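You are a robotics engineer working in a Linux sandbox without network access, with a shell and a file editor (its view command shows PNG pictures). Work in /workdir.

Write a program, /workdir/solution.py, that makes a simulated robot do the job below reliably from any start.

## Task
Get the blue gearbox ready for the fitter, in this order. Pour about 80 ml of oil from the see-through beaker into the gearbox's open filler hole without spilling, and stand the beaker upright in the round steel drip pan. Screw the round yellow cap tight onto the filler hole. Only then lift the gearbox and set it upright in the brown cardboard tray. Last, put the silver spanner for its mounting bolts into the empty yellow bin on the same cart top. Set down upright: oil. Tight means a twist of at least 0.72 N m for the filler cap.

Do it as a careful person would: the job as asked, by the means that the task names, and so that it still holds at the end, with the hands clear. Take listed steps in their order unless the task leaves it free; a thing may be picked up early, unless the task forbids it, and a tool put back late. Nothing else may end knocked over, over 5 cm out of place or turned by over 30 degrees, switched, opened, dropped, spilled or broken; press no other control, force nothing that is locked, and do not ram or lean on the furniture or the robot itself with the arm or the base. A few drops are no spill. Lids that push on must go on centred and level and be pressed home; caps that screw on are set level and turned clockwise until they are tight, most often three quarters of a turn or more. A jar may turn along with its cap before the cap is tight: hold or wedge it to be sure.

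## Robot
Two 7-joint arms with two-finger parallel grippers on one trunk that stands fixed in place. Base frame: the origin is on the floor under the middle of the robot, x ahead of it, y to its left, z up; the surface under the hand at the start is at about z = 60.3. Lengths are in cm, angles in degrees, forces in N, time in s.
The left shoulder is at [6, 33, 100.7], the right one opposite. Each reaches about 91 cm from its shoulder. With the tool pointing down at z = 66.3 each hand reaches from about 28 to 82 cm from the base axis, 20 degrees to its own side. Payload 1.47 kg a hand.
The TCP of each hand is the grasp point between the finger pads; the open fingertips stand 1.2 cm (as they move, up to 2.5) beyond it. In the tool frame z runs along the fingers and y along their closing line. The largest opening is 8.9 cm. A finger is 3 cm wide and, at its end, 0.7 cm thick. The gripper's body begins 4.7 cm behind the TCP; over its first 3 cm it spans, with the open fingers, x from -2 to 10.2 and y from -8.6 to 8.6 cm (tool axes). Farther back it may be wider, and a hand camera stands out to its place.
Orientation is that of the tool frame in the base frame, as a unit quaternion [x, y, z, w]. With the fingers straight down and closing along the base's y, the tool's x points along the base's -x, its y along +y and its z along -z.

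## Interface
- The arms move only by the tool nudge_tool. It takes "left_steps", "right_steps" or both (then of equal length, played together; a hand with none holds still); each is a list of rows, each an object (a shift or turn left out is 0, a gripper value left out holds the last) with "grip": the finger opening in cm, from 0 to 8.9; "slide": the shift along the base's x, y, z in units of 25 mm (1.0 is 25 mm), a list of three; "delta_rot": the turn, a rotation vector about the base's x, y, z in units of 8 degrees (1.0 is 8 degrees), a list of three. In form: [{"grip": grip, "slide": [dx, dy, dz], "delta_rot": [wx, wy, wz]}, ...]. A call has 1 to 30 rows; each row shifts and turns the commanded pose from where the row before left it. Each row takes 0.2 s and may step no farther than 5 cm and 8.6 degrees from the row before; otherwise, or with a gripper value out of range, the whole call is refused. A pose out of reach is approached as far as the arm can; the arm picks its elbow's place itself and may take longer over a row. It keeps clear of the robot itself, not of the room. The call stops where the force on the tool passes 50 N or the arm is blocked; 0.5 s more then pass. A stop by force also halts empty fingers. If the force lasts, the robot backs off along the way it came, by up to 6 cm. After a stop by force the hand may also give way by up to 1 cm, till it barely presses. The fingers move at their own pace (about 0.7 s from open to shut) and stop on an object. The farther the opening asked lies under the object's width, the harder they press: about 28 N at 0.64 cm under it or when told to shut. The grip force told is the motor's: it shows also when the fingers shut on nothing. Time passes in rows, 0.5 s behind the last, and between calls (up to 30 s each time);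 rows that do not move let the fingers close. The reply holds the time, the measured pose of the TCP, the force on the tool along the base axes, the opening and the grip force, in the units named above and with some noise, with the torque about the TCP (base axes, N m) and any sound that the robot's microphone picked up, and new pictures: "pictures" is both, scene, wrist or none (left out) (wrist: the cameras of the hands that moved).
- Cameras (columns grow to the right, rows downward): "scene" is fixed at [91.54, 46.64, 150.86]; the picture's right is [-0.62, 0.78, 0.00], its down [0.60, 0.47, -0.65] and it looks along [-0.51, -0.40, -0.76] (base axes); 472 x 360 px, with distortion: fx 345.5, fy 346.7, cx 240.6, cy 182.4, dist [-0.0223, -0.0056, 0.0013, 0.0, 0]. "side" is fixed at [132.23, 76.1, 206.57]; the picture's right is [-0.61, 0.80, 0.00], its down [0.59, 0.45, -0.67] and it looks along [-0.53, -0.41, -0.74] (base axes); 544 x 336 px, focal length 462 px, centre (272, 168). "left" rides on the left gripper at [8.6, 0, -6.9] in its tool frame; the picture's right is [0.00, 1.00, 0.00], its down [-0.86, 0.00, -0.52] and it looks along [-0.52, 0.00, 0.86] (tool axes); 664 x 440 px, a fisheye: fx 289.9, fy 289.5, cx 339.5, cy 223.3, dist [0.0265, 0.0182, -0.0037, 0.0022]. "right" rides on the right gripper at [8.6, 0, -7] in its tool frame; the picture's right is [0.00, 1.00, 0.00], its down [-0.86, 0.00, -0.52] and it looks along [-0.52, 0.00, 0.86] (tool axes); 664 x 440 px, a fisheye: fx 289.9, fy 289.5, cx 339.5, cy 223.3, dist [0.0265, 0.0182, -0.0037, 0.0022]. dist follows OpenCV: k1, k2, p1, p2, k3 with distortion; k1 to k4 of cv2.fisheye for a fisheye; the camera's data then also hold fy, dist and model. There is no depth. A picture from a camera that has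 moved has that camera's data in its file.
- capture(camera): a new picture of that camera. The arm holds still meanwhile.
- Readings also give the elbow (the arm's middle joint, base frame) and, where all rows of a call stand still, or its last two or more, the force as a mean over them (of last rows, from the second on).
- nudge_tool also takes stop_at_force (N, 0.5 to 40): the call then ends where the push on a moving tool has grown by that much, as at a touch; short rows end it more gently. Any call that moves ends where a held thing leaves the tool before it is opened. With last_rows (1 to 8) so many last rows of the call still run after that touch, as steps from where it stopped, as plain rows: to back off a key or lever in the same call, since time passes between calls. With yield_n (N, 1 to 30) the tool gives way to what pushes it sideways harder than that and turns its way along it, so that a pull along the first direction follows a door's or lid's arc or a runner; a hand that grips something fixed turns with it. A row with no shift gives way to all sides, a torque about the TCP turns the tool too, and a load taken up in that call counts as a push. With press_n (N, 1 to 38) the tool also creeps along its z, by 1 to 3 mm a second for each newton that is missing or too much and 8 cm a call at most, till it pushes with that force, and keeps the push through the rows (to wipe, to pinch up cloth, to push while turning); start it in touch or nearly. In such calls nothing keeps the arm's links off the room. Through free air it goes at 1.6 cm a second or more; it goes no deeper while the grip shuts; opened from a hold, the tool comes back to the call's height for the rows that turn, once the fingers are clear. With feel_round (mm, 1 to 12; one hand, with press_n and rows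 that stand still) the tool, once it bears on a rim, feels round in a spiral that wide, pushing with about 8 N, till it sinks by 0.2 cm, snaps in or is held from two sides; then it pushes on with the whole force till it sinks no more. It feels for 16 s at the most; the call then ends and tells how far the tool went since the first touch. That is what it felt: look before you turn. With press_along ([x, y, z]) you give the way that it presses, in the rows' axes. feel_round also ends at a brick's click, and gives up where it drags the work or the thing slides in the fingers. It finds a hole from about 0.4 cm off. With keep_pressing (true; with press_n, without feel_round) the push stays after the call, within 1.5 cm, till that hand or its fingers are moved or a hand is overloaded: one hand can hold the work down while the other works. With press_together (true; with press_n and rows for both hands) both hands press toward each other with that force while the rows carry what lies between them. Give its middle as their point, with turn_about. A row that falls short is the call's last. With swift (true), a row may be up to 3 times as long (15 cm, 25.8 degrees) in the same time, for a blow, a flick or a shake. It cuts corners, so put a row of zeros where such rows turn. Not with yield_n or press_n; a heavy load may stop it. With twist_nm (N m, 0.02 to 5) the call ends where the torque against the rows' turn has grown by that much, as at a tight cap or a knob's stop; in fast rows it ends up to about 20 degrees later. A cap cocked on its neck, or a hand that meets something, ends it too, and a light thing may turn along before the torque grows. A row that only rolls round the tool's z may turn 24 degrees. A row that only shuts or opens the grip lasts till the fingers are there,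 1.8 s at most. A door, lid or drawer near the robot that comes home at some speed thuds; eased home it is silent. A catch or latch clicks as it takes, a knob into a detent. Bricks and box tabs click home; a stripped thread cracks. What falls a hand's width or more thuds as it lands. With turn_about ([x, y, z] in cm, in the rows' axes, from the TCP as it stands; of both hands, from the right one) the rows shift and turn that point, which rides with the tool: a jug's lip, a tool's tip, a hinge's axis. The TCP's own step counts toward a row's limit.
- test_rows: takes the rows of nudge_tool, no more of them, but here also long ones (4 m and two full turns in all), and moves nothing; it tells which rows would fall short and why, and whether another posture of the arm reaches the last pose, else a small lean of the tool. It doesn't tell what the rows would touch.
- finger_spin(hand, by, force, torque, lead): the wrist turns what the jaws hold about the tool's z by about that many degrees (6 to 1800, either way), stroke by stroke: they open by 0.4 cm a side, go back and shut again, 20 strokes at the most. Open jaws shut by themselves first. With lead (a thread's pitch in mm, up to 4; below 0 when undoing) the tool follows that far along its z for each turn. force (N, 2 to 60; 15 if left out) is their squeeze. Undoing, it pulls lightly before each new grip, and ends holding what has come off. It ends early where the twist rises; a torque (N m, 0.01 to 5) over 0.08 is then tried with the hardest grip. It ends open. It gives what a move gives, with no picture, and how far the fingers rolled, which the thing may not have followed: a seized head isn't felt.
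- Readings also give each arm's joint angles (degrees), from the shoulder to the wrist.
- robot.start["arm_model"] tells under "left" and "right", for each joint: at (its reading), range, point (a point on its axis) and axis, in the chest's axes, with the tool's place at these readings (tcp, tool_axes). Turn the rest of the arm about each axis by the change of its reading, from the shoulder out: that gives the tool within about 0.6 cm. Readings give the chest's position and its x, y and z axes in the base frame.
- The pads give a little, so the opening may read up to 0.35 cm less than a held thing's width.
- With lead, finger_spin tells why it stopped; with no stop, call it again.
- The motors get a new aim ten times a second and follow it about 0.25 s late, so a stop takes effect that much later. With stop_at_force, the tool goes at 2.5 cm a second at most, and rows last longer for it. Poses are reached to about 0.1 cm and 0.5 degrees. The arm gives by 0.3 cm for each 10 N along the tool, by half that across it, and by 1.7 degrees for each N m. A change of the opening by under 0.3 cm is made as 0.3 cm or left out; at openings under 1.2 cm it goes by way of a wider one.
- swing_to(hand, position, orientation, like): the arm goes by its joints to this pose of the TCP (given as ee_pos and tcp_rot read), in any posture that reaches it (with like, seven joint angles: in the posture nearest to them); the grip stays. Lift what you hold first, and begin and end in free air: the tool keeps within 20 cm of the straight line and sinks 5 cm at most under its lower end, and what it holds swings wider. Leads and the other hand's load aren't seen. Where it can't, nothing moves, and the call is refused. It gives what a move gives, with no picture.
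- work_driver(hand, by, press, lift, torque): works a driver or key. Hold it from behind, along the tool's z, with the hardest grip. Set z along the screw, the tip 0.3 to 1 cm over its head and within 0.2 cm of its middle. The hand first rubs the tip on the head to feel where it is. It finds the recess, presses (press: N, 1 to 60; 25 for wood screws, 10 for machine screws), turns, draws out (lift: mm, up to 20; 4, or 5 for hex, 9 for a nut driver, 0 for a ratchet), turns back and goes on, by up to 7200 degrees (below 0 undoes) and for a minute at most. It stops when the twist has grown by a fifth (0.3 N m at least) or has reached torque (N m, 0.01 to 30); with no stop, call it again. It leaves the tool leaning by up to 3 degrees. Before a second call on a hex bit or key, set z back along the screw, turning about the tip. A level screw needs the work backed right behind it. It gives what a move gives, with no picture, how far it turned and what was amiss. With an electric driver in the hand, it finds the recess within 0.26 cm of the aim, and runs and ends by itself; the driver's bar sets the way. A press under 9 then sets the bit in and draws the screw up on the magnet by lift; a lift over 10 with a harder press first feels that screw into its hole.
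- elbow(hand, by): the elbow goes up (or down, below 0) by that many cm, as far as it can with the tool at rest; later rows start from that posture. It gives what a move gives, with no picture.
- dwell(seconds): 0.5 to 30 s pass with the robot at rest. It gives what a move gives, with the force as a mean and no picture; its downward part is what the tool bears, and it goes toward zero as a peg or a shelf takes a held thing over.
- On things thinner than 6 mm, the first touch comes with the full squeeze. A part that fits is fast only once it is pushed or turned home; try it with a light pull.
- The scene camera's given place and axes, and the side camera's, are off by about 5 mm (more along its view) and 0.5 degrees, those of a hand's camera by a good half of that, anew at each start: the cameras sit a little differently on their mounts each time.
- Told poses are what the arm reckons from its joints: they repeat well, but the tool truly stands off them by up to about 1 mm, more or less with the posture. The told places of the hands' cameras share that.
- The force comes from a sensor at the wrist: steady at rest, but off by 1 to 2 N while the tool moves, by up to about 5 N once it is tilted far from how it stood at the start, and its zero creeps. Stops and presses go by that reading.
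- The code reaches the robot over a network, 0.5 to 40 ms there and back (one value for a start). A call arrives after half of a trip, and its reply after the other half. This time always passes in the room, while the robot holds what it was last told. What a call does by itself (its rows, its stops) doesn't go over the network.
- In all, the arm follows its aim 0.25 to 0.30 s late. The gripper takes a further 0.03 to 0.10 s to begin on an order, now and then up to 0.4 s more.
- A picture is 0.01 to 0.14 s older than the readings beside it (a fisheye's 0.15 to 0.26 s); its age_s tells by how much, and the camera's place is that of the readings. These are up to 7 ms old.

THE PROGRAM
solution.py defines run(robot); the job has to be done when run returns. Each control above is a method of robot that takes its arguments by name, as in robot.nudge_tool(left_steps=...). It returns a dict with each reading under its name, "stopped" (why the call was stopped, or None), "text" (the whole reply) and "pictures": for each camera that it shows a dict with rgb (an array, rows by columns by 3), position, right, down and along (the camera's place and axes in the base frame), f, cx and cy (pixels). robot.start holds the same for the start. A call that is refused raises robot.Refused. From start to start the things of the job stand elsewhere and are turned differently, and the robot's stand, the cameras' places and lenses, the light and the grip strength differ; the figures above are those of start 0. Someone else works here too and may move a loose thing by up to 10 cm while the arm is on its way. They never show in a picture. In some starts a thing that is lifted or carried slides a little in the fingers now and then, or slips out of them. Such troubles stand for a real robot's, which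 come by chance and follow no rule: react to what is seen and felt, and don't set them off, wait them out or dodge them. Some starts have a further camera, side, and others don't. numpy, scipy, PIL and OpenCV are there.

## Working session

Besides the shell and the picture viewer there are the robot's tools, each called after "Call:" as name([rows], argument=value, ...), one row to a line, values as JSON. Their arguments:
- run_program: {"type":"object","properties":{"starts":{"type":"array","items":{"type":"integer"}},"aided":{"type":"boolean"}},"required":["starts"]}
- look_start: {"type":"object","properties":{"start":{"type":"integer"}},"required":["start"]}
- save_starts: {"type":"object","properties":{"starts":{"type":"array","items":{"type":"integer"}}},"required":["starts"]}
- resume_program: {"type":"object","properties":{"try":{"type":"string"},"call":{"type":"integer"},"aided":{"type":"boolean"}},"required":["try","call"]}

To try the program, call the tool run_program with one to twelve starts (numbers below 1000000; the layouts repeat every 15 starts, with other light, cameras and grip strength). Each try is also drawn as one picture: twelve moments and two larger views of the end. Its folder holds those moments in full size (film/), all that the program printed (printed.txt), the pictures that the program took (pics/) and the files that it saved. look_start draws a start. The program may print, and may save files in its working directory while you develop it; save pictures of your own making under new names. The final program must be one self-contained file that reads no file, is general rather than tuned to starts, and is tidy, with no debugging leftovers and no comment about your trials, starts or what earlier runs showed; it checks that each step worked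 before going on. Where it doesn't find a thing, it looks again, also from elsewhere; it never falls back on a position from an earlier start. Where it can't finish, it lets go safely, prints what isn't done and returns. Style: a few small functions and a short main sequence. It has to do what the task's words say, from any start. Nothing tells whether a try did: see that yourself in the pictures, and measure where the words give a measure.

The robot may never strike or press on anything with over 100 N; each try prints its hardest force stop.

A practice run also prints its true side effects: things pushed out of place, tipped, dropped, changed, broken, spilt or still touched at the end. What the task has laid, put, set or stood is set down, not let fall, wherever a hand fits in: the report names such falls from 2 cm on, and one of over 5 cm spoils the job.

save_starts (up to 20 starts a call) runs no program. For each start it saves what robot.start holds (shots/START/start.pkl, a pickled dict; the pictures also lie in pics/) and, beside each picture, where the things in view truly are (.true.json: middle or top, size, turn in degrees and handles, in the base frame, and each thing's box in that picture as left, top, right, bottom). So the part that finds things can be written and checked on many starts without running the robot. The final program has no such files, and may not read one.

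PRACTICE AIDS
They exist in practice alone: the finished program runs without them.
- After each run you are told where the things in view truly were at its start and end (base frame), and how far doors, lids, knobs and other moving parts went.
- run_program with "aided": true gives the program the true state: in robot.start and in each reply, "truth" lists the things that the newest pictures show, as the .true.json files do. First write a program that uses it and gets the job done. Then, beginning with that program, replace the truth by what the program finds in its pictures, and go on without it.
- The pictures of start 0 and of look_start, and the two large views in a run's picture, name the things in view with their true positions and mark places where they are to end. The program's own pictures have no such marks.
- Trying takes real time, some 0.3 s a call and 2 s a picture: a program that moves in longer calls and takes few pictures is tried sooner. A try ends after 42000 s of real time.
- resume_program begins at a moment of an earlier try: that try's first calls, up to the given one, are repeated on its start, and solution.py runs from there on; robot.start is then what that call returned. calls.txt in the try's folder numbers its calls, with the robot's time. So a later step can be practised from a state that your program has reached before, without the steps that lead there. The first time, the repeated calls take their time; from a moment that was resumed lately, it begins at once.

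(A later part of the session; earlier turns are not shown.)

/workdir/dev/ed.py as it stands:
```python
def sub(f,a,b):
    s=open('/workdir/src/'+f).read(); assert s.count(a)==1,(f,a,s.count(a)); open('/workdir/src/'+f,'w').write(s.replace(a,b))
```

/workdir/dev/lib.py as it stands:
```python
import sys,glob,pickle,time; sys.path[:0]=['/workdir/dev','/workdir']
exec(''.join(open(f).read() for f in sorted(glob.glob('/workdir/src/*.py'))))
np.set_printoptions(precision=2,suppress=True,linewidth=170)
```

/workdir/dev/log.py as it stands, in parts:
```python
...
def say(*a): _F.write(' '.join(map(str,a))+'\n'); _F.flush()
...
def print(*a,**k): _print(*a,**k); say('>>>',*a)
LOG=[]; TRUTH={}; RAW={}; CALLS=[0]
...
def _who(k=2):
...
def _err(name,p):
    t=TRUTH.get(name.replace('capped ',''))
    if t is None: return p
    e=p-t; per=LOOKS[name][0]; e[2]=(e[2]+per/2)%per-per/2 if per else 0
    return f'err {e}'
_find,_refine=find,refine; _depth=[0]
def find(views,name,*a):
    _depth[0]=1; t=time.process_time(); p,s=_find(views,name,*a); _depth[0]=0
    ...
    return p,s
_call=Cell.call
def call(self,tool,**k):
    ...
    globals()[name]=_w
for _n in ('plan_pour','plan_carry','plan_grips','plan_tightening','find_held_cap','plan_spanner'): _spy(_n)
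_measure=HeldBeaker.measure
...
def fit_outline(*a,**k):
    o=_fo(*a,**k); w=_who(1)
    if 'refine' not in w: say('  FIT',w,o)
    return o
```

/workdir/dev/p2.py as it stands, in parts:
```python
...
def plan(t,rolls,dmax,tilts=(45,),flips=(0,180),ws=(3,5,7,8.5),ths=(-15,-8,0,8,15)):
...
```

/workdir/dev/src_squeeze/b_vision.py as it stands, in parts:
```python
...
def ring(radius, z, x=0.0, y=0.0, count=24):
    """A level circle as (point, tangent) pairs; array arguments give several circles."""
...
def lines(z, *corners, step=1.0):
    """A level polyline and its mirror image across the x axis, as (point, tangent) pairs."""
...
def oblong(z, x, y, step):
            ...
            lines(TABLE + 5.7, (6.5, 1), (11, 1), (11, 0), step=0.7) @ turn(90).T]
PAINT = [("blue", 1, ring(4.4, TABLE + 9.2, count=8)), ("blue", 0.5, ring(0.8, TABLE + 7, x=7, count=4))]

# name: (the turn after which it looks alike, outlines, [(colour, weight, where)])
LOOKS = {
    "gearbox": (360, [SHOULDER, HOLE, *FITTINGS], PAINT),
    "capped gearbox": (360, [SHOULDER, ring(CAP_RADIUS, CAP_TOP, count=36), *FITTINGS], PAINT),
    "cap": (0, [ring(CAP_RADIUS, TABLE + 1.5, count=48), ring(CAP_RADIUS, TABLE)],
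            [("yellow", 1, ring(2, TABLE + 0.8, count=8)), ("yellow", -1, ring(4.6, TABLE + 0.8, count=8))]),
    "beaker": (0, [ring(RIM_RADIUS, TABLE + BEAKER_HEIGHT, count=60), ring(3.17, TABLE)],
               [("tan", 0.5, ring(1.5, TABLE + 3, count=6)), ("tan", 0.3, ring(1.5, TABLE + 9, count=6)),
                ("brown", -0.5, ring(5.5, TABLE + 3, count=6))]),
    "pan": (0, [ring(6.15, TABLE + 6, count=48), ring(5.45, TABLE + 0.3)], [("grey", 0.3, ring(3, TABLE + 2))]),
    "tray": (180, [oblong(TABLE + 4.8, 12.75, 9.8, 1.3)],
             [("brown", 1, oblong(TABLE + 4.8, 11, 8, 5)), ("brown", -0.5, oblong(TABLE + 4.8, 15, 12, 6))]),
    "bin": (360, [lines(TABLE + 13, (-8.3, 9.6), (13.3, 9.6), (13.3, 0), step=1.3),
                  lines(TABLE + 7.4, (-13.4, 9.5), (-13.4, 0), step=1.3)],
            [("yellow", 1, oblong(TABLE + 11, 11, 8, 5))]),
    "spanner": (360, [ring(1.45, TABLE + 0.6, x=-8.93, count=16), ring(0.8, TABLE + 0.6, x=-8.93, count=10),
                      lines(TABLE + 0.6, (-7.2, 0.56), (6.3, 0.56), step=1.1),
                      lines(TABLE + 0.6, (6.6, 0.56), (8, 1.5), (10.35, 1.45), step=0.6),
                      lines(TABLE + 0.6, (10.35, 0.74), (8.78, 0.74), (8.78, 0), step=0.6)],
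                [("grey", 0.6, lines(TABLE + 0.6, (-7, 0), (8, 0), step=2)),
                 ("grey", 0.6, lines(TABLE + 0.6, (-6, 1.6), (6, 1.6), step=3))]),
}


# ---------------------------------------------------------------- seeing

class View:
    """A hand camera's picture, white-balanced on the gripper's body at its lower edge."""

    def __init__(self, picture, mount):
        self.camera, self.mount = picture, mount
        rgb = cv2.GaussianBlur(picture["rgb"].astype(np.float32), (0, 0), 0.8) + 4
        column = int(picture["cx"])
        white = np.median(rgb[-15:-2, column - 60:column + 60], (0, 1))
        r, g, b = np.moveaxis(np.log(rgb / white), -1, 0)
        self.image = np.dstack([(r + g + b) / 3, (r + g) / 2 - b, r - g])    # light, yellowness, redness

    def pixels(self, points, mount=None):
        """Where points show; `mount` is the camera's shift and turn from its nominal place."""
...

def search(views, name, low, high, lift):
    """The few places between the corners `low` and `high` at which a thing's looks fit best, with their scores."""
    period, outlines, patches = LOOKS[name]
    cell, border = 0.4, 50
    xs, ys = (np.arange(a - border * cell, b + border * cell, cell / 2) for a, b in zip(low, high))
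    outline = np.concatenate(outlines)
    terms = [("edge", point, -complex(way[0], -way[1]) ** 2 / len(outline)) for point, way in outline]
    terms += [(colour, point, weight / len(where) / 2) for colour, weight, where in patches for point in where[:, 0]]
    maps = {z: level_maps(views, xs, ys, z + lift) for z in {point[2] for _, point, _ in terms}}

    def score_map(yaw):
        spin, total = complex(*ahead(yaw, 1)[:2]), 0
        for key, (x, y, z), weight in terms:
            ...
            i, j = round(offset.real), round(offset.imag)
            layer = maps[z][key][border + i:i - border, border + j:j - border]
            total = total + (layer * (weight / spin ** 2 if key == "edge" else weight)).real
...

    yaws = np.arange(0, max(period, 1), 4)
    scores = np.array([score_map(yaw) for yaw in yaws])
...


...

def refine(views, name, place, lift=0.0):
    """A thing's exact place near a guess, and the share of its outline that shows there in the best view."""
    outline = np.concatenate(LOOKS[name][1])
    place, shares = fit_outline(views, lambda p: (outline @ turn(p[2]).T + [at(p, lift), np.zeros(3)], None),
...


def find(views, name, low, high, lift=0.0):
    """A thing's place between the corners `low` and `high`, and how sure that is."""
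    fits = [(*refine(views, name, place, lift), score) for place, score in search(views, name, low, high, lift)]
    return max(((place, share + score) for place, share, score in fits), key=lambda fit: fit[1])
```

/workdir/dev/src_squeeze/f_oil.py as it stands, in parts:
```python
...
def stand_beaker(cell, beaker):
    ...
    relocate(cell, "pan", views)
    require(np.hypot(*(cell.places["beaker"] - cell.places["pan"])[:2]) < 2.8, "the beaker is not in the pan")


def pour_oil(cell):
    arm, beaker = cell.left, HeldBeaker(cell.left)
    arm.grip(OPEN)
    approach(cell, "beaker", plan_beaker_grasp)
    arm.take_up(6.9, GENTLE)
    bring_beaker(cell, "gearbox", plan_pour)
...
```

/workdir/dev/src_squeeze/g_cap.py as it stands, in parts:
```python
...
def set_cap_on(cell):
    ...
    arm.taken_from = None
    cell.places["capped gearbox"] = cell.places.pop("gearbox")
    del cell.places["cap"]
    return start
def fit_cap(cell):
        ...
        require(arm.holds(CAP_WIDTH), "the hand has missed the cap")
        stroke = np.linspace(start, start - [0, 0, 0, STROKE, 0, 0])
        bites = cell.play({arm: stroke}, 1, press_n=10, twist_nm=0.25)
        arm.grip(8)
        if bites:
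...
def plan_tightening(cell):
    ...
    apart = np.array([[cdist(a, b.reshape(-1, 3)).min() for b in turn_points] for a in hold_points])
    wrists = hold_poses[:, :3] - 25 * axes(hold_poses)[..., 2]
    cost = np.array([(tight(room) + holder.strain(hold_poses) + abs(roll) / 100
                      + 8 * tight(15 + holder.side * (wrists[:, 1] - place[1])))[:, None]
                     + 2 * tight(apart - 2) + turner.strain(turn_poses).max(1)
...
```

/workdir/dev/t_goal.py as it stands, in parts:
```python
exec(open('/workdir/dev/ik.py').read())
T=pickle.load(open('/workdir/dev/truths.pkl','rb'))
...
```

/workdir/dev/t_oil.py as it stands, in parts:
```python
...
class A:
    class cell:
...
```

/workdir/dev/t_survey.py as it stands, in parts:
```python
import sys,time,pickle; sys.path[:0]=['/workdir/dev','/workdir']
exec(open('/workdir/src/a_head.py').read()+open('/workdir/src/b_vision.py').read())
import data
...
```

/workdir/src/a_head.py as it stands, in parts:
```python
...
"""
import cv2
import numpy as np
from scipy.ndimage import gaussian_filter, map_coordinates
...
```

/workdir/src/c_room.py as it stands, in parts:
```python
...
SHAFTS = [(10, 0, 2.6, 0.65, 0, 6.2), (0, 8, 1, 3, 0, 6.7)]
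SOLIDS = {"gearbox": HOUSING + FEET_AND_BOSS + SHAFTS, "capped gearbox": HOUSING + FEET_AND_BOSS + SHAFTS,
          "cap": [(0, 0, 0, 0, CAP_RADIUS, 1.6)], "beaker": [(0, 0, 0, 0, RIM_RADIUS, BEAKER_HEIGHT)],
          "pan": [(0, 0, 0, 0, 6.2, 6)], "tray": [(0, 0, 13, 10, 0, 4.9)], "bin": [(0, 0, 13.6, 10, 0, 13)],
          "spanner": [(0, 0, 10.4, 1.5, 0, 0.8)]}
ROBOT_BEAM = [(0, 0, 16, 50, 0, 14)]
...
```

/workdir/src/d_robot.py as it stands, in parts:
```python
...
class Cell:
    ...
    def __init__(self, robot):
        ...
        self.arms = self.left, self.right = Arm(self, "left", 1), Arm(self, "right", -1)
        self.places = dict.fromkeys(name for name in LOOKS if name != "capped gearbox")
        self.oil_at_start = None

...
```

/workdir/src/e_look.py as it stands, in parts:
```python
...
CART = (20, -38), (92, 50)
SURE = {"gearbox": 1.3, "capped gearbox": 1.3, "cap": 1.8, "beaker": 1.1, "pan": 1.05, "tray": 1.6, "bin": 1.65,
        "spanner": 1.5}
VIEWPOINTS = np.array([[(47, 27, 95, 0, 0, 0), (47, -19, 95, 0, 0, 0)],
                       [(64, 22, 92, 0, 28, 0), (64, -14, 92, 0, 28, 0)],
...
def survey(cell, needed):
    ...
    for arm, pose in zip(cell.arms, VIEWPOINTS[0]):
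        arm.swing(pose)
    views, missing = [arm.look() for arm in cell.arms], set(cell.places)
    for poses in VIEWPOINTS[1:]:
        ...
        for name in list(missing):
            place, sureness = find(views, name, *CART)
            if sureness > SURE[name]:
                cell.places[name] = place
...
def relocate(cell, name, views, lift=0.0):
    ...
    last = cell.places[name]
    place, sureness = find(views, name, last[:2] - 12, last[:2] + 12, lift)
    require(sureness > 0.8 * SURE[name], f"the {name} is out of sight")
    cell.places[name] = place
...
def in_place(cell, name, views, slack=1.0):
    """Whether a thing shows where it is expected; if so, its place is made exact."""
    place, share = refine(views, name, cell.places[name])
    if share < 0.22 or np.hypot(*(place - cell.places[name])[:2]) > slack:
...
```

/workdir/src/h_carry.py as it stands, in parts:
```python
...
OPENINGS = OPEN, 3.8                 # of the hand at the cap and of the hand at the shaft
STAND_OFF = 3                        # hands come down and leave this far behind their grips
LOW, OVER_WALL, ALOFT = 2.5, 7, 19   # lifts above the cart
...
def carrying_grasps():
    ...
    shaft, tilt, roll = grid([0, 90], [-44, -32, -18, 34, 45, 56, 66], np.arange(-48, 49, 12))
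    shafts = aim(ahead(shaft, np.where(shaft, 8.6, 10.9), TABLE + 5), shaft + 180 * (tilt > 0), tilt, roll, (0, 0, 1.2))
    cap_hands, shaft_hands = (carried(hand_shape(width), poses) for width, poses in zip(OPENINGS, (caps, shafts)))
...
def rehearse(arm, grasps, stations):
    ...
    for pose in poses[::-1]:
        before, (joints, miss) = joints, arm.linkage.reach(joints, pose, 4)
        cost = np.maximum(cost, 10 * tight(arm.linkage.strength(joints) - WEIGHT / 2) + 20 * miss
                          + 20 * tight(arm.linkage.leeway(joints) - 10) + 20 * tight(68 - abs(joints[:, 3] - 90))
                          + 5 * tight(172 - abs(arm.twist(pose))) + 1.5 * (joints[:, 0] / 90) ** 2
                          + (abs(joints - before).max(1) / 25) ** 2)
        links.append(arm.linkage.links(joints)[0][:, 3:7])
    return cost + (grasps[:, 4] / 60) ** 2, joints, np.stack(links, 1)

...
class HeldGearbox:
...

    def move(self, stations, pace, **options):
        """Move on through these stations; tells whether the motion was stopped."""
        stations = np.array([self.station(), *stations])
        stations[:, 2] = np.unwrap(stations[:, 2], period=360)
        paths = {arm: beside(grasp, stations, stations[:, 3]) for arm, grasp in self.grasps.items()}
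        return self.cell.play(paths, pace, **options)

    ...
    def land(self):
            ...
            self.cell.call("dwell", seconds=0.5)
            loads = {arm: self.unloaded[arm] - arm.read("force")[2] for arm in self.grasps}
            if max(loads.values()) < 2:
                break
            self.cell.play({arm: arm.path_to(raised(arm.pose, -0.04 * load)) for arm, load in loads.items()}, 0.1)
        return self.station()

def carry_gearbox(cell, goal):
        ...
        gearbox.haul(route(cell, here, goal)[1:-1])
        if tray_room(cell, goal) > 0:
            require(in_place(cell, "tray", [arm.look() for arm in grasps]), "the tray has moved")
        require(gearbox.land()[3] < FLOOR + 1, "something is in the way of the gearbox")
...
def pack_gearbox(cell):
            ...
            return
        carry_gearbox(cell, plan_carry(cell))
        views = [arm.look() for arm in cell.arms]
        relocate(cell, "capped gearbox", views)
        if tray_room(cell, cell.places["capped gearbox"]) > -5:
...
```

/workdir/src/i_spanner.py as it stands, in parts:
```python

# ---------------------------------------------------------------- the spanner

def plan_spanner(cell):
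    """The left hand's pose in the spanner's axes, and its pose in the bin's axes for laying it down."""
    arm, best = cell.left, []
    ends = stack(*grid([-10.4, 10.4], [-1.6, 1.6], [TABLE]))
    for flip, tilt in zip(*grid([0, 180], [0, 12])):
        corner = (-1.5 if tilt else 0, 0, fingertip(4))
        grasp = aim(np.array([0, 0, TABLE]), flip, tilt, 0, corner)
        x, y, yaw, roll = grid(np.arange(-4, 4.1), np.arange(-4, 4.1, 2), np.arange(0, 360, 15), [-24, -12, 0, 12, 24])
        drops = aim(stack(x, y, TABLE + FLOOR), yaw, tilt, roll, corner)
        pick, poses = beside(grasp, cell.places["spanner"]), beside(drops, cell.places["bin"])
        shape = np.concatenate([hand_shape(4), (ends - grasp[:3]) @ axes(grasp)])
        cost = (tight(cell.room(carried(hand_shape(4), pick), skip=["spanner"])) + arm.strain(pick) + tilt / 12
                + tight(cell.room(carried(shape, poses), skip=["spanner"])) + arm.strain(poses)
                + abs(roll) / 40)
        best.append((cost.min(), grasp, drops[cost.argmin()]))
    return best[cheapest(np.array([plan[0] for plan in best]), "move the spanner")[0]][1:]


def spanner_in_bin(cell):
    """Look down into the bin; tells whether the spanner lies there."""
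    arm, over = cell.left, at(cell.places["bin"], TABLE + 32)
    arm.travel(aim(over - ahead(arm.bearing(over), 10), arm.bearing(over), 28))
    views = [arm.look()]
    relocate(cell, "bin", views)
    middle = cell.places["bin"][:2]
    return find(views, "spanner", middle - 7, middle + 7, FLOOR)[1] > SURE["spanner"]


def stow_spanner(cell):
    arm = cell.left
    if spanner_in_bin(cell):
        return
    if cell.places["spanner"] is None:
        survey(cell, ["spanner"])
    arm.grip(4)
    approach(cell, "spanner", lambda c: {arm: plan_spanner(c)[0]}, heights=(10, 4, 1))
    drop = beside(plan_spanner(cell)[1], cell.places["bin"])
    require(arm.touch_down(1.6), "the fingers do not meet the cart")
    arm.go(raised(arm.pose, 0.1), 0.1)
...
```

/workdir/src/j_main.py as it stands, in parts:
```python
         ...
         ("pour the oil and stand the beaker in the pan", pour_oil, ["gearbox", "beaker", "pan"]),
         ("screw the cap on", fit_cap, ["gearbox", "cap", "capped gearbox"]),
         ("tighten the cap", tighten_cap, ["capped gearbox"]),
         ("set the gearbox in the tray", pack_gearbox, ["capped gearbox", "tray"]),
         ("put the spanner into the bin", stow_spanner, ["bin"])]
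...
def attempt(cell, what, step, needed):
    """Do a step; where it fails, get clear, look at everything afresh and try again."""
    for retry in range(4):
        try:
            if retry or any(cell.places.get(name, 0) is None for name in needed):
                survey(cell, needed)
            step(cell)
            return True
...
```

```bash
cd /workdir && cp -r src dev/src_021 && cat > /tmp/e1.py <<'EOF'
import sys; sys.path.insert(0,'/workdir/dev')
from ed import sub
import re
# ---- looks
s=open('/workdir/src/b_vision.py').read()
a=s.index('PAINT = ['); b=s.index('# ---------------------------------------------------------------- seeing')
new='''PAINT = [("blue", 1, ring(4.4, TABLE + 9.2, count=8)), ("blue", 0.5, ring(0.8, TABLE + 7, x=7, count=4))]
SPANNER_END = 10.4           # from its middle


def spanner_looks(lean):
    """The spanner, lying flat or with its open end (lean > 0) or its ring propped up."""
    def propped(outline):
        return outline @ (frame(0, lean) * [1, -1, -1]).T + [[0, 0, spanner_middle(lean)], [0, 0, 0]]

    outlines = [ring(1.45, 0.6, x=-8.93, count=16), ring(0.8, 0.6, x=-8.93, count=10),
                lines(0.6, (-7.2, 0.56), (6.3, 0.56), step=1.1),
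                lines(0.6, (6.6, 0.56), (8, 1.5), (10.35, 1.45), step=0.6),
                lines(0.6, (10.35, 0.74), (8.78, 0.74), (8.78, 0), step=0.6)]
    patches = lines(0.6, (-7, 0), (8, 0), step=2), lines(0.6, (-6, 1.6), (6, 1.6), step=3)
    return Looks(1.65, 360, [propped(outline) for outline in outlines], [("grey", 0.6, propped(p)) for p in patches])


def spanner_middle(lean):
    return TABLE + SPANNER_END * np.sin(np.radians(abs(lean)))


# the score from which on a find is sure, the turn after which it looks alike, outlines, [(colour, weight, where)]
Looks = namedtuple("Looks", "sure period outlines patches")
LOOKS = {
    "gearbox": Looks(1.35, 360, [SHOULDER, HOLE, *FITTINGS], PAINT),
    "cap": Looks(1.8, 0, [ring(CAP_RADIUS, TABLE + 1.5, count=48), ring(CAP_RADIUS, TABLE)],
                 [("yellow", 1, ring(2, TABLE + 0.8, count=8)), ("yellow", -1, ring(4.6, TABLE + 0.8, count=8))]),
    "beaker": Looks(1.1, 0, [ring(RIM_RADIUS, TABLE + BEAKER_HEIGHT, count=60), ring(3.17, TABLE)],
                    [("tan", 0.5, ring(1.5, TABLE + 3, count=6)), ("tan", 0.3, ring(1.5, TABLE + 9, count=6)),
                     ("brown", -0.5, ring(5.5, TABLE + 3, count=6))]),
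    "pan": Looks(1.05, 0, [ring(6.15, TABLE + 6, count=48), ring(5.45, TABLE + 0.3)],
                 [("grey", 0.3, ring(3, TABLE + 2))]),
    "tray": Looks(1.6, 180, [oblong(TABLE + 4.8, 12.75, 9.8, 1.3)],
                  [("brown", 1, oblong(TABLE + 4.8, 11, 8, 5)), ("brown", -0.5, oblong(TABLE + 4.8, 15, 12, 6))]),
    "bin": Looks(1.65, 360, [lines(TABLE + 13, (-8.3, 9.6), (13.3, 9.6), (13.3, 0), step=1.3),
                             lines(TABLE + 7.4, (-13.4, 9.5), (-13.4, 0), step=1.3)],
                 [("yellow", 1, oblong(TABLE + 11, 11, 8, 5))]),
    "spanner": spanner_looks(0),
}
CAPPED_GEARBOX = LOOKS["gearbox"]._replace(outlines=[SHOULDER, ring(CAP_RADIUS, CAP_TOP, count=36), *FITTINGS])


'''
open('/workdir/src/b_vision.py','w').write(s[:a]+new+s[b:])
sub('a_head.py','import cv2\n','from collections import namedtuple\n\nimport cv2\n')
f='b_vision.py'
sub(f,'def search(views, name, low, high, lift):','def search(views, looks, low, high, lift):')
sub(f,'    period, outlines, patches = LOOKS[name]\n','')
sub(f,'    outline = np.concatenate(outlines)\n','    outline = np.concatenate(looks.outlines)\n')
sub(f,'''    terms += [(colour, point, weight / len(where) / 2) for colour, weight, where in patches for point in where[:, 0]]
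    maps = {z: level_maps(views, xs, ys, z + lift) for z in {point[2] for _, point, _ in terms}}
''','''    terms += [(colour, point, weight / len(where) / 2)
              for colour, weight, where in looks.patches for point in where[:, 0]]
    maps = {level: level_maps(views, xs, ys, level * cell + lift)
            for level in {round(point[2] / cell) for _, point, _ in terms}}
''')
sub(f,'layer = maps[z][key]','layer = maps[round(z / cell)][key]')
sub(f,'max(period, 1)','max(looks.period, 1)')
sub(f,'def refine(views, name, place','def refine(views, looks, place')
sub(f,'np.concatenate(LOOKS[name][1])','np.concatenate(looks.outlines)')
sub(f,'def find(views, name, low','def find(views, looks, low')
sub(f,'refine(views, name, place, lift), score) for place, score in search(views, name,','refine(views, looks, place, lift), score) for place, score in search(views, looks,')
f='c_room.py'
sub(f,'''SOLIDS = {"gearbox": HOUSING + FEET_AND_BOSS + SHAFTS, "capped gearbox": HOUSING + FEET_AND_BOSS + SHAFTS,
          "cap": [(0, 0, 0, 0, CAP_RADIUS, 1.6)], "beaker": [(0, 0, 0, 0, RIM_RADIUS, BEAKER_HEIGHT)],
          "pan": [(0, 0, 0, 0, 6.2, 6)], "tray": [(0, 0, 13, 10, 0, 4.9)], "bin": [(0, 0, 13.6, 10, 0, 13)],
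          "spanner": [(0, 0, 10.4, 1.5, 0, 0.8)]}''','''SOLIDS = {"gearbox": HOUSING + FEET_AND_BOSS + SHAFTS, "cap": [(0, 0, 0, 0, CAP_RADIUS, 1.6)],
          "beaker": [(0, 0, 0, 0, RIM_RADIUS, BEAKER_HEIGHT)], "pan": [(0, 0, 0, 0, 6.2, 6)],
          "tray": [(0, 0, 13, 10, 0, 4.9)], "bin": [(0, 0, 13.6, 10, 0, 13)],
          "spanner": [(0, 0, SPANNER_END, 1.5, 0, 0.8)]}''')
sub('d_robot.py','''        self.places = dict.fromkeys(name for name in LOOKS if name != "capped gearbox")
''','''        self.looks = dict(LOOKS)             # of the things that are still to be handled
        self.places = dict.fromkeys(LOOKS)
''')
f='e_look.py'
sub(f,'''SURE = {"gearbox": 1.3, "capped gearbox": 1.3, "cap": 1.8, "beaker": 1.1, "pan": 1.05, "tray": 1.6, "bin": 1.65,
        "spanner": 1.5}
''','')
sub(f,'''        arm.swing(pose)
    views, missing = [arm.look() for arm in cell.arms], set(cell.places)''','''        arm.grip(OPEN)
        arm.swing(pose)
    views, missing = [arm.look() for arm in cell.arms], set(cell.looks)''')
sub(f,'''find(views, name, *CART)
            if sureness > SURE[name]:''','''find(views, cell.looks[name], *CART)
            if sureness > cell.looks[name].sure:''')
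sub(f,'''find(views, name, last[:2] - 12, last[:2] + 12, lift)
    require(sureness > 0.8 * SURE[name],''','''find(views, cell.looks[name], last[:2] - 12, last[:2] + 12, lift)
    require(sureness > 0.8 * cell.looks[name].sure,''')
sub(f,'refine(views, name, cell.places[name])','refine(views, cell.looks[name], cell.places[name])')
for f in ('g_cap.py','h_carry.py'):
    s=open('/workdir/src/'+f).read().replace('cell.places["capped gearbox"] = cell.places.pop("gearbox")\n    del cell.places["cap"]','cell.looks["gearbox"] = CAPPED_GEARBOX\n    del cell.looks["cap"], cell.places["cap"]').replace('"capped gearbox"','"gearbox"')
    open('/workdir/src/'+f,'w').write(s)
sub('f_oil.py','''< 2.8, "the beaker is not in the pan")
''','''< 2.8, "the beaker is not in the pan")
    del cell.looks["beaker"], cell.looks["pan"]
''')
# ---- cap
sub('g_cap.py','''        stroke = np.linspace(start, start - [0, 0, 0, STROKE, 0, 0])
        bites = cell.play({arm: stroke}, 1, press_n=10, twist_nm=0.25)
''','''        stroke = np.linspace(start, start - [0, 0, CAP_TRAVEL, STROKE, 0, 0])
        bites = cell.play({arm: stroke}, 1, twist_nm=0.2)
''')
sub('g_cap.py','''    wrists = hold_poses[:, :3] - 25 * axes(hold_poses)[..., 2]
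''','')
sub('g_cap.py','(wrists[:, 1] - place[1])','(wrist(hold_poses)[:, 1] - place[1])')
# ---- carry
f='h_carry.py'
sub(f,'STAND_OFF = 3                        #','CAP_SHARE = 0.58                     # of the weight\nSTAND_OFF = 3.6                      #')
sub(f,'TABLE + 5), shaft + 180 * (tilt > 0), tilt, roll, (0, 0, 1.2))','TABLE + 5.6), shaft + 180 * (tilt > 0), tilt, roll, (0, 0, 0.7))')
sub(f,'''        before, (joints, miss) = joints, arm.linkage.reach(joints, pose, 4)
''','''        before, (joints, miss) = joints, arm.linkage.reach(joints, pose, 4)
        links.append(arm.linkage.links(joints)[0][:, 3:7])
''')
sub(f,'''                          + (abs(joints - before).max(1) / 25) ** 2)
        links.append(arm.linkage.links(joints)[0][:, 3:7])
''','''                          + 4 * tight(clearance(links[-1], ROBOT_BEAM) - 6) + (abs(joints - before).max(1) / 25) ** 2)
''')
sub(f,'''    def move(self, stations, pace, **options):
        """Move on through these stations; tells whether the motion was stopped."""
        stations = np.array([self.station(), *stations])
        stations[:, 2] = np.unwrap(stations[:, 2], period=360)
        paths = {arm: beside(grasp, stations, stations[:, 3]) for arm, grasp in self.grasps.items()}
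''','''    def loads(self):
        return np.array([self.unloaded[arm] - arm.read("force")[2] for arm in self.grasps])

    def move(self, stations, pace, **options):
        """Move on through these stations, evening out the hands' loads; tells whether the motion was stopped."""
        stations = np.array([self.station(), *stations])
        stations[:, 2] = np.unwrap(stations[:, 2], period=360)
        excess = self.loads() - self.loads().sum() * np.array([CAP_SHARE, 1 - CAP_SHARE])
        paths = {arm: beside(grasp, stations, stations[:, 3] - np.linspace(0, 0.025 * load, len(stations)))
                 for (arm, grasp), load in zip(self.grasps.items(), excess)}
''')
sub(f,'''            loads = {arm: self.unloaded[arm] - arm.read("force")[2] for arm in self.grasps}
            if max(loads.values()) < 2:
                break
            self.cell.play({arm: arm.path_to(raised(arm.pose, -0.04 * load)) for arm, load in loads.items()}, 0.1)
''','''            if self.loads().max() < 2:
                break
            self.cell.play({arm: arm.path_to(raised(arm.pose, -0.04 * load))
                            for arm, load in zip(self.grasps, self.loads())}, 0.1)
''')
sub(f,'''            return
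        carry_gearbox(cell, plan_carry(cell))
''','''            del cell.looks["gearbox"], cell.looks["tray"]
            return
        goal = plan_carry(cell)
        carry_gearbox(cell, goal)
''')
sub(f,'''        if tray_room(cell, cell.places["gearbox"]) > -5:
''','''        if tray_room(cell, goal) > 0:
''')
open('/workdir/src/i_spanner.py','w').write('''

# ---------------------------------------------------------------- the spanner

SPANNER_WIDTH = 1.3


def find_spanner(cell):
    """Look down on the spanner's last place from two sides; gives its lean, for it may have fallen against a wall."""
    arm, last, views = cell.left, cell.places["spanner"], []
    for side in (-6, 6):
        arm.travel(aim(at(last, TABLE + 32) + turn(arm.bearing(last)) @ [-10, side, 0], arm.bearing(last), 28))
        views.append(arm.look())
    fits = [(*find(views, spanner_looks(lean), last[:2] - 16, last[:2] + 16, FLOOR / 2), lean)
            for lean in (0, -24, 24, -34, 34)]
    place, sureness, lean = max(fits, key=lambda fit: fit[1])
    require(sureness > 1.35, "the spanner is out of sight")
    cell.looks["spanner"], cell.places["spanner"] = spanner_looks(lean), place
    return lean


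def plan_spanner(cell, lean):
    """The left hand's pose in the spanner's axes, and its pose in the bin's axes for laying it down."""
    arm, best = cell.left, []
    ends = stack(*grid([-SPANNER_END, SPANNER_END], [-1.6, 1.6], [0]))
    for flip, tilt in zip(*grid([0, 180], [0, 12])):
        corner = (-1.5 if tilt else 0, 0, fingertip(4))
        grasp = aim(np.array([0, 0, spanner_middle(lean)]), flip, tilt + (-lean if flip else lean), 0, corner)
        x, y, yaw, roll = grid(np.arange(-4, 4.1), np.arange(-4, 4.1, 2), np.arange(0, 360, 15), [-24, -12, 0, 12, 24])
        drops = aim(stack(x, y, TABLE + FLOOR), yaw, tilt, roll, corner)
        pick, poses = beside(grasp, cell.places["spanner"]), beside(drops, cell.places["bin"])
        shape = np.concatenate([hand_shape(4), ends @ frame(0, tilt) + corner])
        cost = (tight(cell.room(carried(hand_shape(4), pick), skip=["spanner"])) + arm.strain(pick) + tilt / 12
                + tight(cell.room(carried(shape, poses), skip=["spanner"])) + arm.strain(poses)
                + abs(roll) / 40 + abs(arm.twist(poses) - arm.twist(pick)) / 150)
        best.append((cost.min(), grasp, drops[cost.argmin()]))
    return best[cheapest(np.array([plan[0] for plan in best]), "move the spanner")[0]][1:]


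def move_spanner(cell, lean):
    arm = cell.left
    arm.grip(4)
    approach(cell, "spanner", lambda c: {arm: plan_spanner(c, lean)[0]}, heights=(10, 4, 1))
    drop = beside(plan_spanner(cell, lean)[1], cell.places["bin"])
    arm.touch_down(1.6)
    arm.go(raised(arm.pose, 0.1), 0.1)
    try:
        arm.take_up(SPANNER_WIDTH)
        arm.travel(drop)
        arm.go(raised(drop, 16))
        require(in_place(cell, "bin", [arm.look()], slack=2), "the bin has moved")
        require(arm.holds(SPANNER_WIDTH), "the spanner has slipped out")
        arm.set_down(drop, 3, clear=15, force=6)
    finally:
        if not arm.holds(SPANNER_WIDTH):
            cell.places["spanner"] = at(arm.pose, 0)


def stow_spanner(cell):
    if cell.places["spanner"] is None:
        survey(cell, ["spanner"])
    for _ in range(3):
        lean = find_spanner(cell)
        if not lean and clearance(at(cell.places["spanner"], TABLE)[None], SOLIDS["bin"], cell.places["bin"]) < 0:
            return
        move_spanner(cell, lean)
    raise Failed("the spanner does not get into the bin")
''')
f='j_main.py'
sub(f,'["gearbox", "cap", "capped gearbox"]','["gearbox", "cap"]')
sub(f,'tighten_cap, ["capped gearbox"]','tighten_cap, ["gearbox"]')
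sub(f,'["capped gearbox", "tray"]','["gearbox", "tray"]')
sub(f,'''    """Do a step; where it fails, get clear, look at everything afresh and try again."""
    for retry in range(4):
        try:
            if retry or any(cell.places.get(name, 0) is None for name in needed):
                survey(cell, needed)
''','''    """Look at everything afresh and do a step; where it fails, get clear and try again."""
    for _ in range(6):
        try:
            survey(cell, needed)
''')
EOF
python3 /tmp/e1.py && grep -n "capped\|SURE" src/*.py; cat dev/t_goal.py | head -30
```

```text
exec(open('/workdir/dev/ik.py').read())
T=pickle.load(open('/workdir/dev/truths.pkl','rb'))
class R: start={'chest position':[0,0,100.7],'arm_model':M}
np.set_printoptions(precision=0)
def mk(t):
    c=Cell(R); c.places={k:np.array(v,float) for k,v in t.items()}; c.places['bin'][2]+=90
    c.places['beaker']=c.places['pan']; c.places['capped gearbox']=c.places.pop('gearbox'); del c.places['cap']; return c
if __name__=='__main__':
 for n,t in T.items():
  if sys.argv[1:] and str(n) not in sys.argv: continue
  c=mk(t)
  for g in tray_spots(c,0):
    for up,lo in (c.arms,c.arms[::-1]):
        out=[]
        for a,G,w in ((up,CAP_GRASPS,OPEN),(lo,SHAFT_GRASPS,3.8)):
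            P=beside(G,g,FLOOR); q,m=a.linkage.reach(a.plain_posture(P)+[-15,45,25,-25,0,-25,0],P,25)
            room=c.room(carried(hand_shape(w),P),skip=['capped gearbox'])
            lim=(np.minimum(q-a.linkage.limits[:,0],a.linkage.limits[:,1]-q)).min(1)
            s=10*tight(a.linkage.strength(q)-10)+.5*tight(room)+20*tight(lim-10)+20*tight(q[:,3]-22)+100*(m>.1)+(P[:,4]/60)**2
            out.append((s,q,room,a.linkage.links(q)[0],P))
        d=np.linalg.norm(out[0][3][:,None,3:7,None]-out[1][3][None,:,None,3:7],axis=-1).min((2,3))
        sc=out[0][0][:,None]+out[1][0]+CROWDING+5*tight(d-16)
        i,j=np.unravel_index(sc.argmin(),sc.shape)
        if 'v' in sys.argv: print('   ',g,up.name,[(G[k,3:],round(o[0][k],1),round(o[2][k],1),round(o[1][k,3])) for o,G in zip(out,(CAP_GRASPS,SHAFT_GRASPS)) for k in o[0].argsort()[:4]])
        if sc.min()<25: print(n,g,f'c{sc.min():.1f}','cap',up.name[0],f'{up.linkage.strength(out[0][1])[i]:.0f}N',wrap(out[0][4][i,3:]),out[0][1][i],f'| {lo.linkage.strength(out[1][1])[j]:.0f}N',SHAFT_GRASPS[j,3:],out[1][1][j],f'room {out[1][2][j]:.1f} crowd {CROWDING[i,j]:.1f} d {d[i,j]:.0f}')
```

```bash
cd /workdir && cat > src/j_main.py <<'EOF'


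# ---------------------------------------------------------------- the job

STEPS = [("set up the cameras", calibrate_cameras, ["gearbox", "beaker", "pan", "bin", "tray"]),
         ("pour the oil and stand the beaker in the pan", pour_oil, ["gearbox", "beaker", "pan"]),
         ("screw the cap on", fit_cap, ["gearbox", "cap"]),
         ("tighten the cap", tighten_cap, ["gearbox"]),
         ("set the gearbox in the tray", pack_gearbox, ["gearbox", "tray"]),
         ("put the spanner into the bin", stow_spanner, ["bin"])]


def get_clear(cell):
    """Put back what the hands hold and move them out of the way."""
    for action in (Arm.let_go, Arm.rise, Arm.park):
        for arm in cell.arms:
            action(arm)


def attempt(cell, what, step, needed=()):
    """Get clear, look afresh for the needed things and do a step; where that fails, begin again."""
    for _ in range(6):
        try:
            get_clear(cell)
            if needed:
                survey(cell, needed)
            step(cell)
            return True
        except Failed as failure:
            print(f"Could not {what}: {failure}")
    return False


def run(robot):
    cell, steps = Cell(robot), list(STEPS)
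    while steps and attempt(cell, *steps[0]):
        steps.pop(0)
    attempt(cell, "get the hands clear", get_clear)
    print("Not done: " + "; ".join(what for what, _, _ in steps) if steps else "The job is done.")
EOF
python3 - <<'EOF'
s=open('/workdir/dev/log.py').read()
s=s.replace('''    t=TRUTH.get(name.replace('capped ',''))''','''    t=TRUTH.get(name)''').replace("per=LOOKS[name][0]","per=LOOKS[name].period")
a=s.index("def find(views,name"); b=s.index("_call=Cell.call")
s=s[:a]+'''def _nm(l): return 'gearbox' if l is CAPPED_GEARBOX else next((n for n,x in LOOKS.items() if x is l),'spanner')
def find(views,looks,low,high,lift=0.0):
    name=_nm(looks); t=time.process_time()
    fits=sorted([(*_refine(views,looks,p,lift),sc) for p,sc in search(views,looks,low,high,lift)],key=lambda f:-f[1]-f[2]); p,s=fits[0][0],fits[0][1]+fits[0][2]
    say(f'  FIND {name} {_who(1)} v{views[-1].idx} z{LOG[views[-1].idx]["pose"][2]:.0f} {_err(name,p)} sure {s:.2f} next {fits[1][1]+fits[1][2]:.2f} ({time.process_time()-t:.1f}s)'); return p,s
def refine(views,looks,*a):
    p,s=_refine(views,looks,*a); name=_nm(looks)
    say(f'  REFINE {name} {_who(1)} v{views[-1].idx} z{LOG[views[-1].idx]["pose"][2]:.0f} {_err(name,p)} share {s:.2f}')
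    return p,s
'''+s[b:]
s=s.replace("'find_held_cap','plan_spanner')","'find_held_cap','plan_spanner','find_spanner')").replace("if 'refine' not in w:","if 'refine' not in w and 'find' not in w.split('/'):")
open('/workdir/dev/log.py','w').write(s)
for f in ('t_goal.py','t_carry.py','t_plan.py'):
    s=open('/workdir/dev/'+f).read().replace("c.places['capped gearbox']=c.places.pop('gearbox'); ","").replace('capped gearbox','gearbox'); open('/workdir/dev/'+f,'w').write(s)
EOF
cat > dev/t_lean.py <<'EOF'
exec(open('/workdir/dev/lib.py').read())
L=pickle.load(open('/workdir/runs/021_start10/log.pkl','rb'))
for i,l in enumerate(L[52:],52): print(i,l['who'],l['pose'],l['raw'].get('spanner'))
EOF
python3 dev/t_lean.py | cut -c1-330
```

```text
52 trial/pack_gearbox/carry_gearbox/approach [ 46.76 -13.44  84.8  144.13  40.23  -0.02] {'name': 'spanner', 'centre': [54.8, 25.8, 60.7], 'size': [20.8, 3.2, 0.8], 'yaw': -114.0, 'tilt': 0, 'foot_top_z': [60.3, 61.1]}
53 trial/pack_gearbox/carry_gearbox/approach [ 34.99  -6.45  77.95 -35.94  44.9   24.19] {'name': 'spanner', 'centre': [54.8, 25.8, 60.7], 'size': [20.8, 3.2, 0.8], 'yaw': -114.0, 'tilt': 0, 'foot_top_z': [60.3, 61.1]}
54 trial/pack_gearbox/carry_gearbox/approach [ 46.7  -13.28  78.79 144.6   39.64   0.01] {'name': 'spanner', 'centre': [54.8, 25.8, 60.7], 'size': [20.8, 3.2, 0.8], 'yaw': -114.0, 'tilt': 0, 'foot_top_z': [60.3, 61.1]}
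55 trial/pack_gearbox/carry_gearbox/approach [ 34.92  -6.46  72.09 -35.45  44.84  24.07] {'name': 'spanner', 'centre': [54.8, 25.8, 60.7], 'size': [20.8, 3.2, 0.8], 'yaw': -114.0, 'tilt': 0, 'foot_top_z': [60.3, 61.1]}
56 trial/pack_gearbox/carry_gearbox/approach [ 46.59 -13.31  74.79 144.51  40.19  -0.04] {'name': 'spanner', 'centre': [54.8, 25.8, 60.7], 'size': [20.8, 3.2, 0.8], 'yaw': -114.0, 'tilt': 0, 'foot_top_z': [60.3, 61.1]}
57 trial/pack_gearbox/carry_gearbox/approach [ 34.93  -6.45  68.03 -35.38  44.93  24.19] {'name': 'spanner', 'centre': [54.8, 25.8, 60.7], 'size': [20.8, 3.2, 0.8], 'yaw': -114.0, 'tilt': 0, 'foot_top_z': [60.3, 61.1]}
58 trial/survey [46.98 27.09 95.01 -0.23 -0.    0.  ] {'name': 'spanner', 'centre': [54.8, 25.8, 60.7], 'size': [20.8, 3.2, 0.8], 'yaw': -114.0, 'tilt': 0, 'foot_top_z': [60.3, 61.1]}
59 trial/survey [ 46.96 -19.08  94.97  -0.     0.11  -0.11] {'name': 'spanner', 'centre': [54.8, 25.8, 60.7], 'size': [20.8, 3.2, 0.8], 'yaw': -114.0, 'tilt': 0, 'foot_top_z': [60.3, 61.1]}
60 trial/survey [64.04 21.92 92.    0.11 28.13 -0.03] {'name': 'spanner', 'centre': [54.8, 25.8, 60.7], 'size': [20.8, 3.2, 0.8], 'yaw': -114.0, 'tilt': 0, 'foot_top_z': [60.3, 61.1]}
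61 trial/survey [ 64.04 -13.93  92.05   0.03  27.77   0.11] {'name': 'spanner', 'centre': [54.8, 25.8, 60.7], 'size': [20.8, 3.2, 0.8], 'yaw': -114.0, 'tilt': 0, 'foot_top_z': [60.3, 61.1]}
62 trial/pack_gearbox/carry_gearbox/approach [ 46.68 -13.32  93.12 145.83  40.03   0.33] {'name': 'spanner', 'centre': [54.8, 25.8, 60.7], 'size': [20.8, 3.2, 0.8], 'yaw': -114.0, 'tilt': 0, 'foot_top_z': [60.3, 61.1]}
63 trial/pack_gearbox/carry_gearbox/approach [ 34.87  -6.63  86.3  -34.66  44.94  24.  ] {'name': 'spanner', 'centre': [54.8, 25.8, 60.7], 'size': [20.8, 3.2, 0.8], 'yaw': -114.0, 'tilt': 0, 'foot_top_z': [60.3, 61.1]}
64 trial/pack_gearbox/carry_gearbox/approach [ 46.67 -13.31  84.84 143.92  39.86  -0.05] {'name': 'spanner', 'centre': [54.8, 25.8, 60.7], 'size': [20.8, 3.2, 0.8], 'yaw': -114.0, 'tilt': 0, 'foot_top_z': [60.3, 61.1]}
65 trial/pack_gearbox/carry_gearbox/approach [ 35.13  -6.43  78.03 -35.98  44.93  24.09] {'name': 'spanner', 'centre': [54.8, 25.8, 60.7], 'size': [20.8, 3.2, 0.8], 'yaw': -114.0, 'tilt': 0, 'foot_top_z': [60.3, 61.1]}
66 trial/pack_gearbox/carry_gearbox/approach [ 46.7  -13.35  78.81 144.93  39.89  -0.04] {'name': 'spanner', 'centre': [54.8, 25.8, 60.7], 'size': [20.8, 3.2, 0.8], 'yaw': -114.0, 'tilt': 0, 'foot_top_z': [60.3, 61.1]}
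67 trial/pack_gearbox/carry_gearbox/approach [ 34.86  -6.48  71.99 -35.02  45.    24.05] {'name': 'spanner', 'centre': [54.8, 25.8, 60.7], 'size': [20.8, 3.2, 0.8], 'yaw': -114.0, 'tilt': 0, 'foot_top_z': [60.3, 61.1]}
68 trial/pack_gearbox/carry_gearbox/approach [ 46.58 -13.33  74.75 144.56  40.02   0.02] {'name': 'spanner', 'centre': [54.8, 25.8, 60.7], 'size': [20.8, 3.2, 0.8], 'yaw': -114.0, 'tilt': 0, 'foot_top_z': [60.3, 61.1]}
69 trial/pack_gearbox/carry_gearbox/approach [ 34.88  -6.57  68.04 -35.02  45.    24.05] {'name': 'spanner', 'centre': [54.8, 25.8, 60.7], 'size': [20.8, 3.2, 0.8], 'yaw': -114.0, 'tilt': 0, 'foot_top_z': [60.3, 61.1]}
70 trial/stow_spanner/spanner_in_bin [ 65.48  19.11  92.36 -12.84  27.52  -0.29] {'name': 'spanner', 'centre': [54.8, 25.8, 60.7], 'size': [20.8, 3.2, 0.8], 'yaw': -114.0, 'tilt': 0, 'foot_top_z': [60.3, 61.1]}
71 trial/stow_spanner/approach [54.75 25.67 86.26 65.76  0.51 -0.06] {'name': 'spanner', 'centre': [54.8, 25.8, 60.7], 'size': [20.8, 3.2, 0.8], 'yaw': -114.0, 'tilt': 0, 'foot_top_z': [60.3, 61.1]}
72 trial/stow_spanner/approach [54.74 25.69 72.63 65.76  0.06  0.1 ] {'name': 'spanner', 'centre': [54.8, 25.8, 60.7], 'size': [20.8, 3.2, 0.8], 'yaw': -114.0, 'tilt': 0, 'foot_top_z': [60.3, 61.1]}
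73 trial/stow_spanner/approach [54.76 25.66 66.61 65.76  0.06  0.1 ] {'name': 'spanner', 'centre': [54.8, 25.8, 60.7], 'size': [20.8, 3.2, 0.8], 'yaw': -114.0, 'tilt': 0, 'foot_top_z': [60.3, 61.1]}
74 trial/stow_spanner/approach [54.73 25.69 63.67 65.66 -0.38 -0.16] {'name': 'spanner', 'centre': [54.8, 25.8, 60.7], 'size': [20.8, 3.2, 0.8], 'yaw': -114.0, 'tilt': 0, 'foot_top_z': [60.3, 61.1]}
75 trial/survey [46.97 27.07 95.03  0.11 -0.11  0.23] {'name': 'spanner', 'centre': [54.8, 25.6, 60.7], 'size': [20.8, 3.2, 0.8], 'yaw': -112.0, 'tilt': 0, 'foot_top_z': [60.3, 61.1]}
76 trial/survey [ 46.98 -19.15  95.04  -0.11   0.23   0.11] {'name': 'spanner', 'centre': [54.8, 25.6, 60.7], 'size': [20.8, 3.2, 0.8], 'yaw': -112.0, 'tilt': 0, 'foot_top_z': [60.3, 61.1]}
77 trial/survey [64.   22.04 92.03 -0.11 27.88  0.03] {'name': 'spanner', 'centre': [54.8, 25.6, 60.7], 'size': [20.8, 3.2, 0.8], 'yaw': -112.0, 'tilt': 0, 'foot_top_z': [60.3, 61.1]}
78 trial/survey [ 63.97 -13.91  91.99  -0.03  27.54  -0.11] {'name': 'spanner', 'centre': [54.8, 25.6, 60.7], 'size': [20.8, 3.2, 0.8], 'yaw': -112.0, 'tilt': 0, 'foot_top_z': [60.3, 61.1]}
79 trial/stow_spanner/spanner_in_bin [ 65.37  19.01  92.27 -13.12  27.84   0.06] {'name': 'spanner', 'centre': [54.8, 25.6, 60.7], 'size': [20.8, 3.2, 0.8], 'yaw': -112.0, 'tilt': 0, 'foot_top_z': [60.3, 61.1]}
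80 trial/stow_spanner/approach [54.82 25.58 86.38 68.24 -0.13  0.22] {'name': 'spanner', 'centre': [54.8, 25.6, 60.7], 'size': [20.8, 3.2, 0.8], 'yaw': -112.0, 'tilt': 0, 'foot_top_z': [60.3, 61.1]}
81 trial/stow_spanner/approach [54.77 25.55 72.65 68.24  0.16  0.03] {'name': 'spanner', 'centre': [54.8, 25.6, 60.7], 'size': [20.8, 3.2, 0.8], 'yaw': -112.0, 'tilt': 0, 'foot_top_z': [60.3, 61.1]}
82 trial/stow_spanner/approach [54.72 25.61 66.63 68.24  0.16  0.03] {'name': 'spanner', 'centre': [54.8, 25.6, 60.7], 'size': [20.8, 3.2, 0.8], 'yaw': -112.0, 'tilt': 0, 'foot_top_z': [60.3, 61.1]}
83 trial/stow_spanner/approach [54.76 25.56 63.64 68.24 -0.   -0.41] {'name': 'spanner', 'centre': [54.8, 25.6, 60.7], 'size': [20.8, 3.2, 0.8], 'yaw': -112.0, 'tilt': 0, 'foot_top_z': [60.3, 61.1]}
84 trial/stow_spanner [  78.59   16.8    78.76 -102.43   -0.3    23.79] {'name': 'spanner', 'centre': [79.4, 16.6, 76.8], 'size': [20.8, 3.2, 0.8], 'yaw': 78.0, 'tilt': 24, 'foot_top_z': [75.7, 77.9]}
85 trial/stow_spanner/spanner_in_bin [ 65.61  19.33  92.32 -13.09  28.1   -0.28] {'name': 'spanner', 'centre': [79.6, 16.4, 61.1], 'size': [20.8, 3.2, 0.8], 'yaw': 78.0, 'tilt': 0, 'foot_top_z': [60.7, 61.5]}
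```

```bash
cd /workdir && export OMP_NUM_THREADS=1 && (time python3 dev/t_carry.py > /tmp/carry.txt 2>&1 &) ; python3 dev/t_plan.py oil cap spanner 2>&1 | cut -c1-300
```

```text
Traceback (most recent call last):
  File "/workdir/dev/t_plan.py", line 33, in <module>
    if 'spanner' in sys.argv: out+=[tr(lambda:plan_spanner(c))]
                                    ~~^^^^^^^^^^^^^^^^^^^^^^^^
  File "/workdir/dev/t_plan.py", line 14, in tr
    try: return f()
                ~^^
  File "/workdir/dev/t_plan.py", line 33, in <lambda>
    if 'spanner' in sys.argv: out+=[tr(lambda:plan_spanner(c))]
                                              ~~~~~~~~~~~~^^^
TypeError: plan_spanner() missing 1 required positional argument: 'lean'
```

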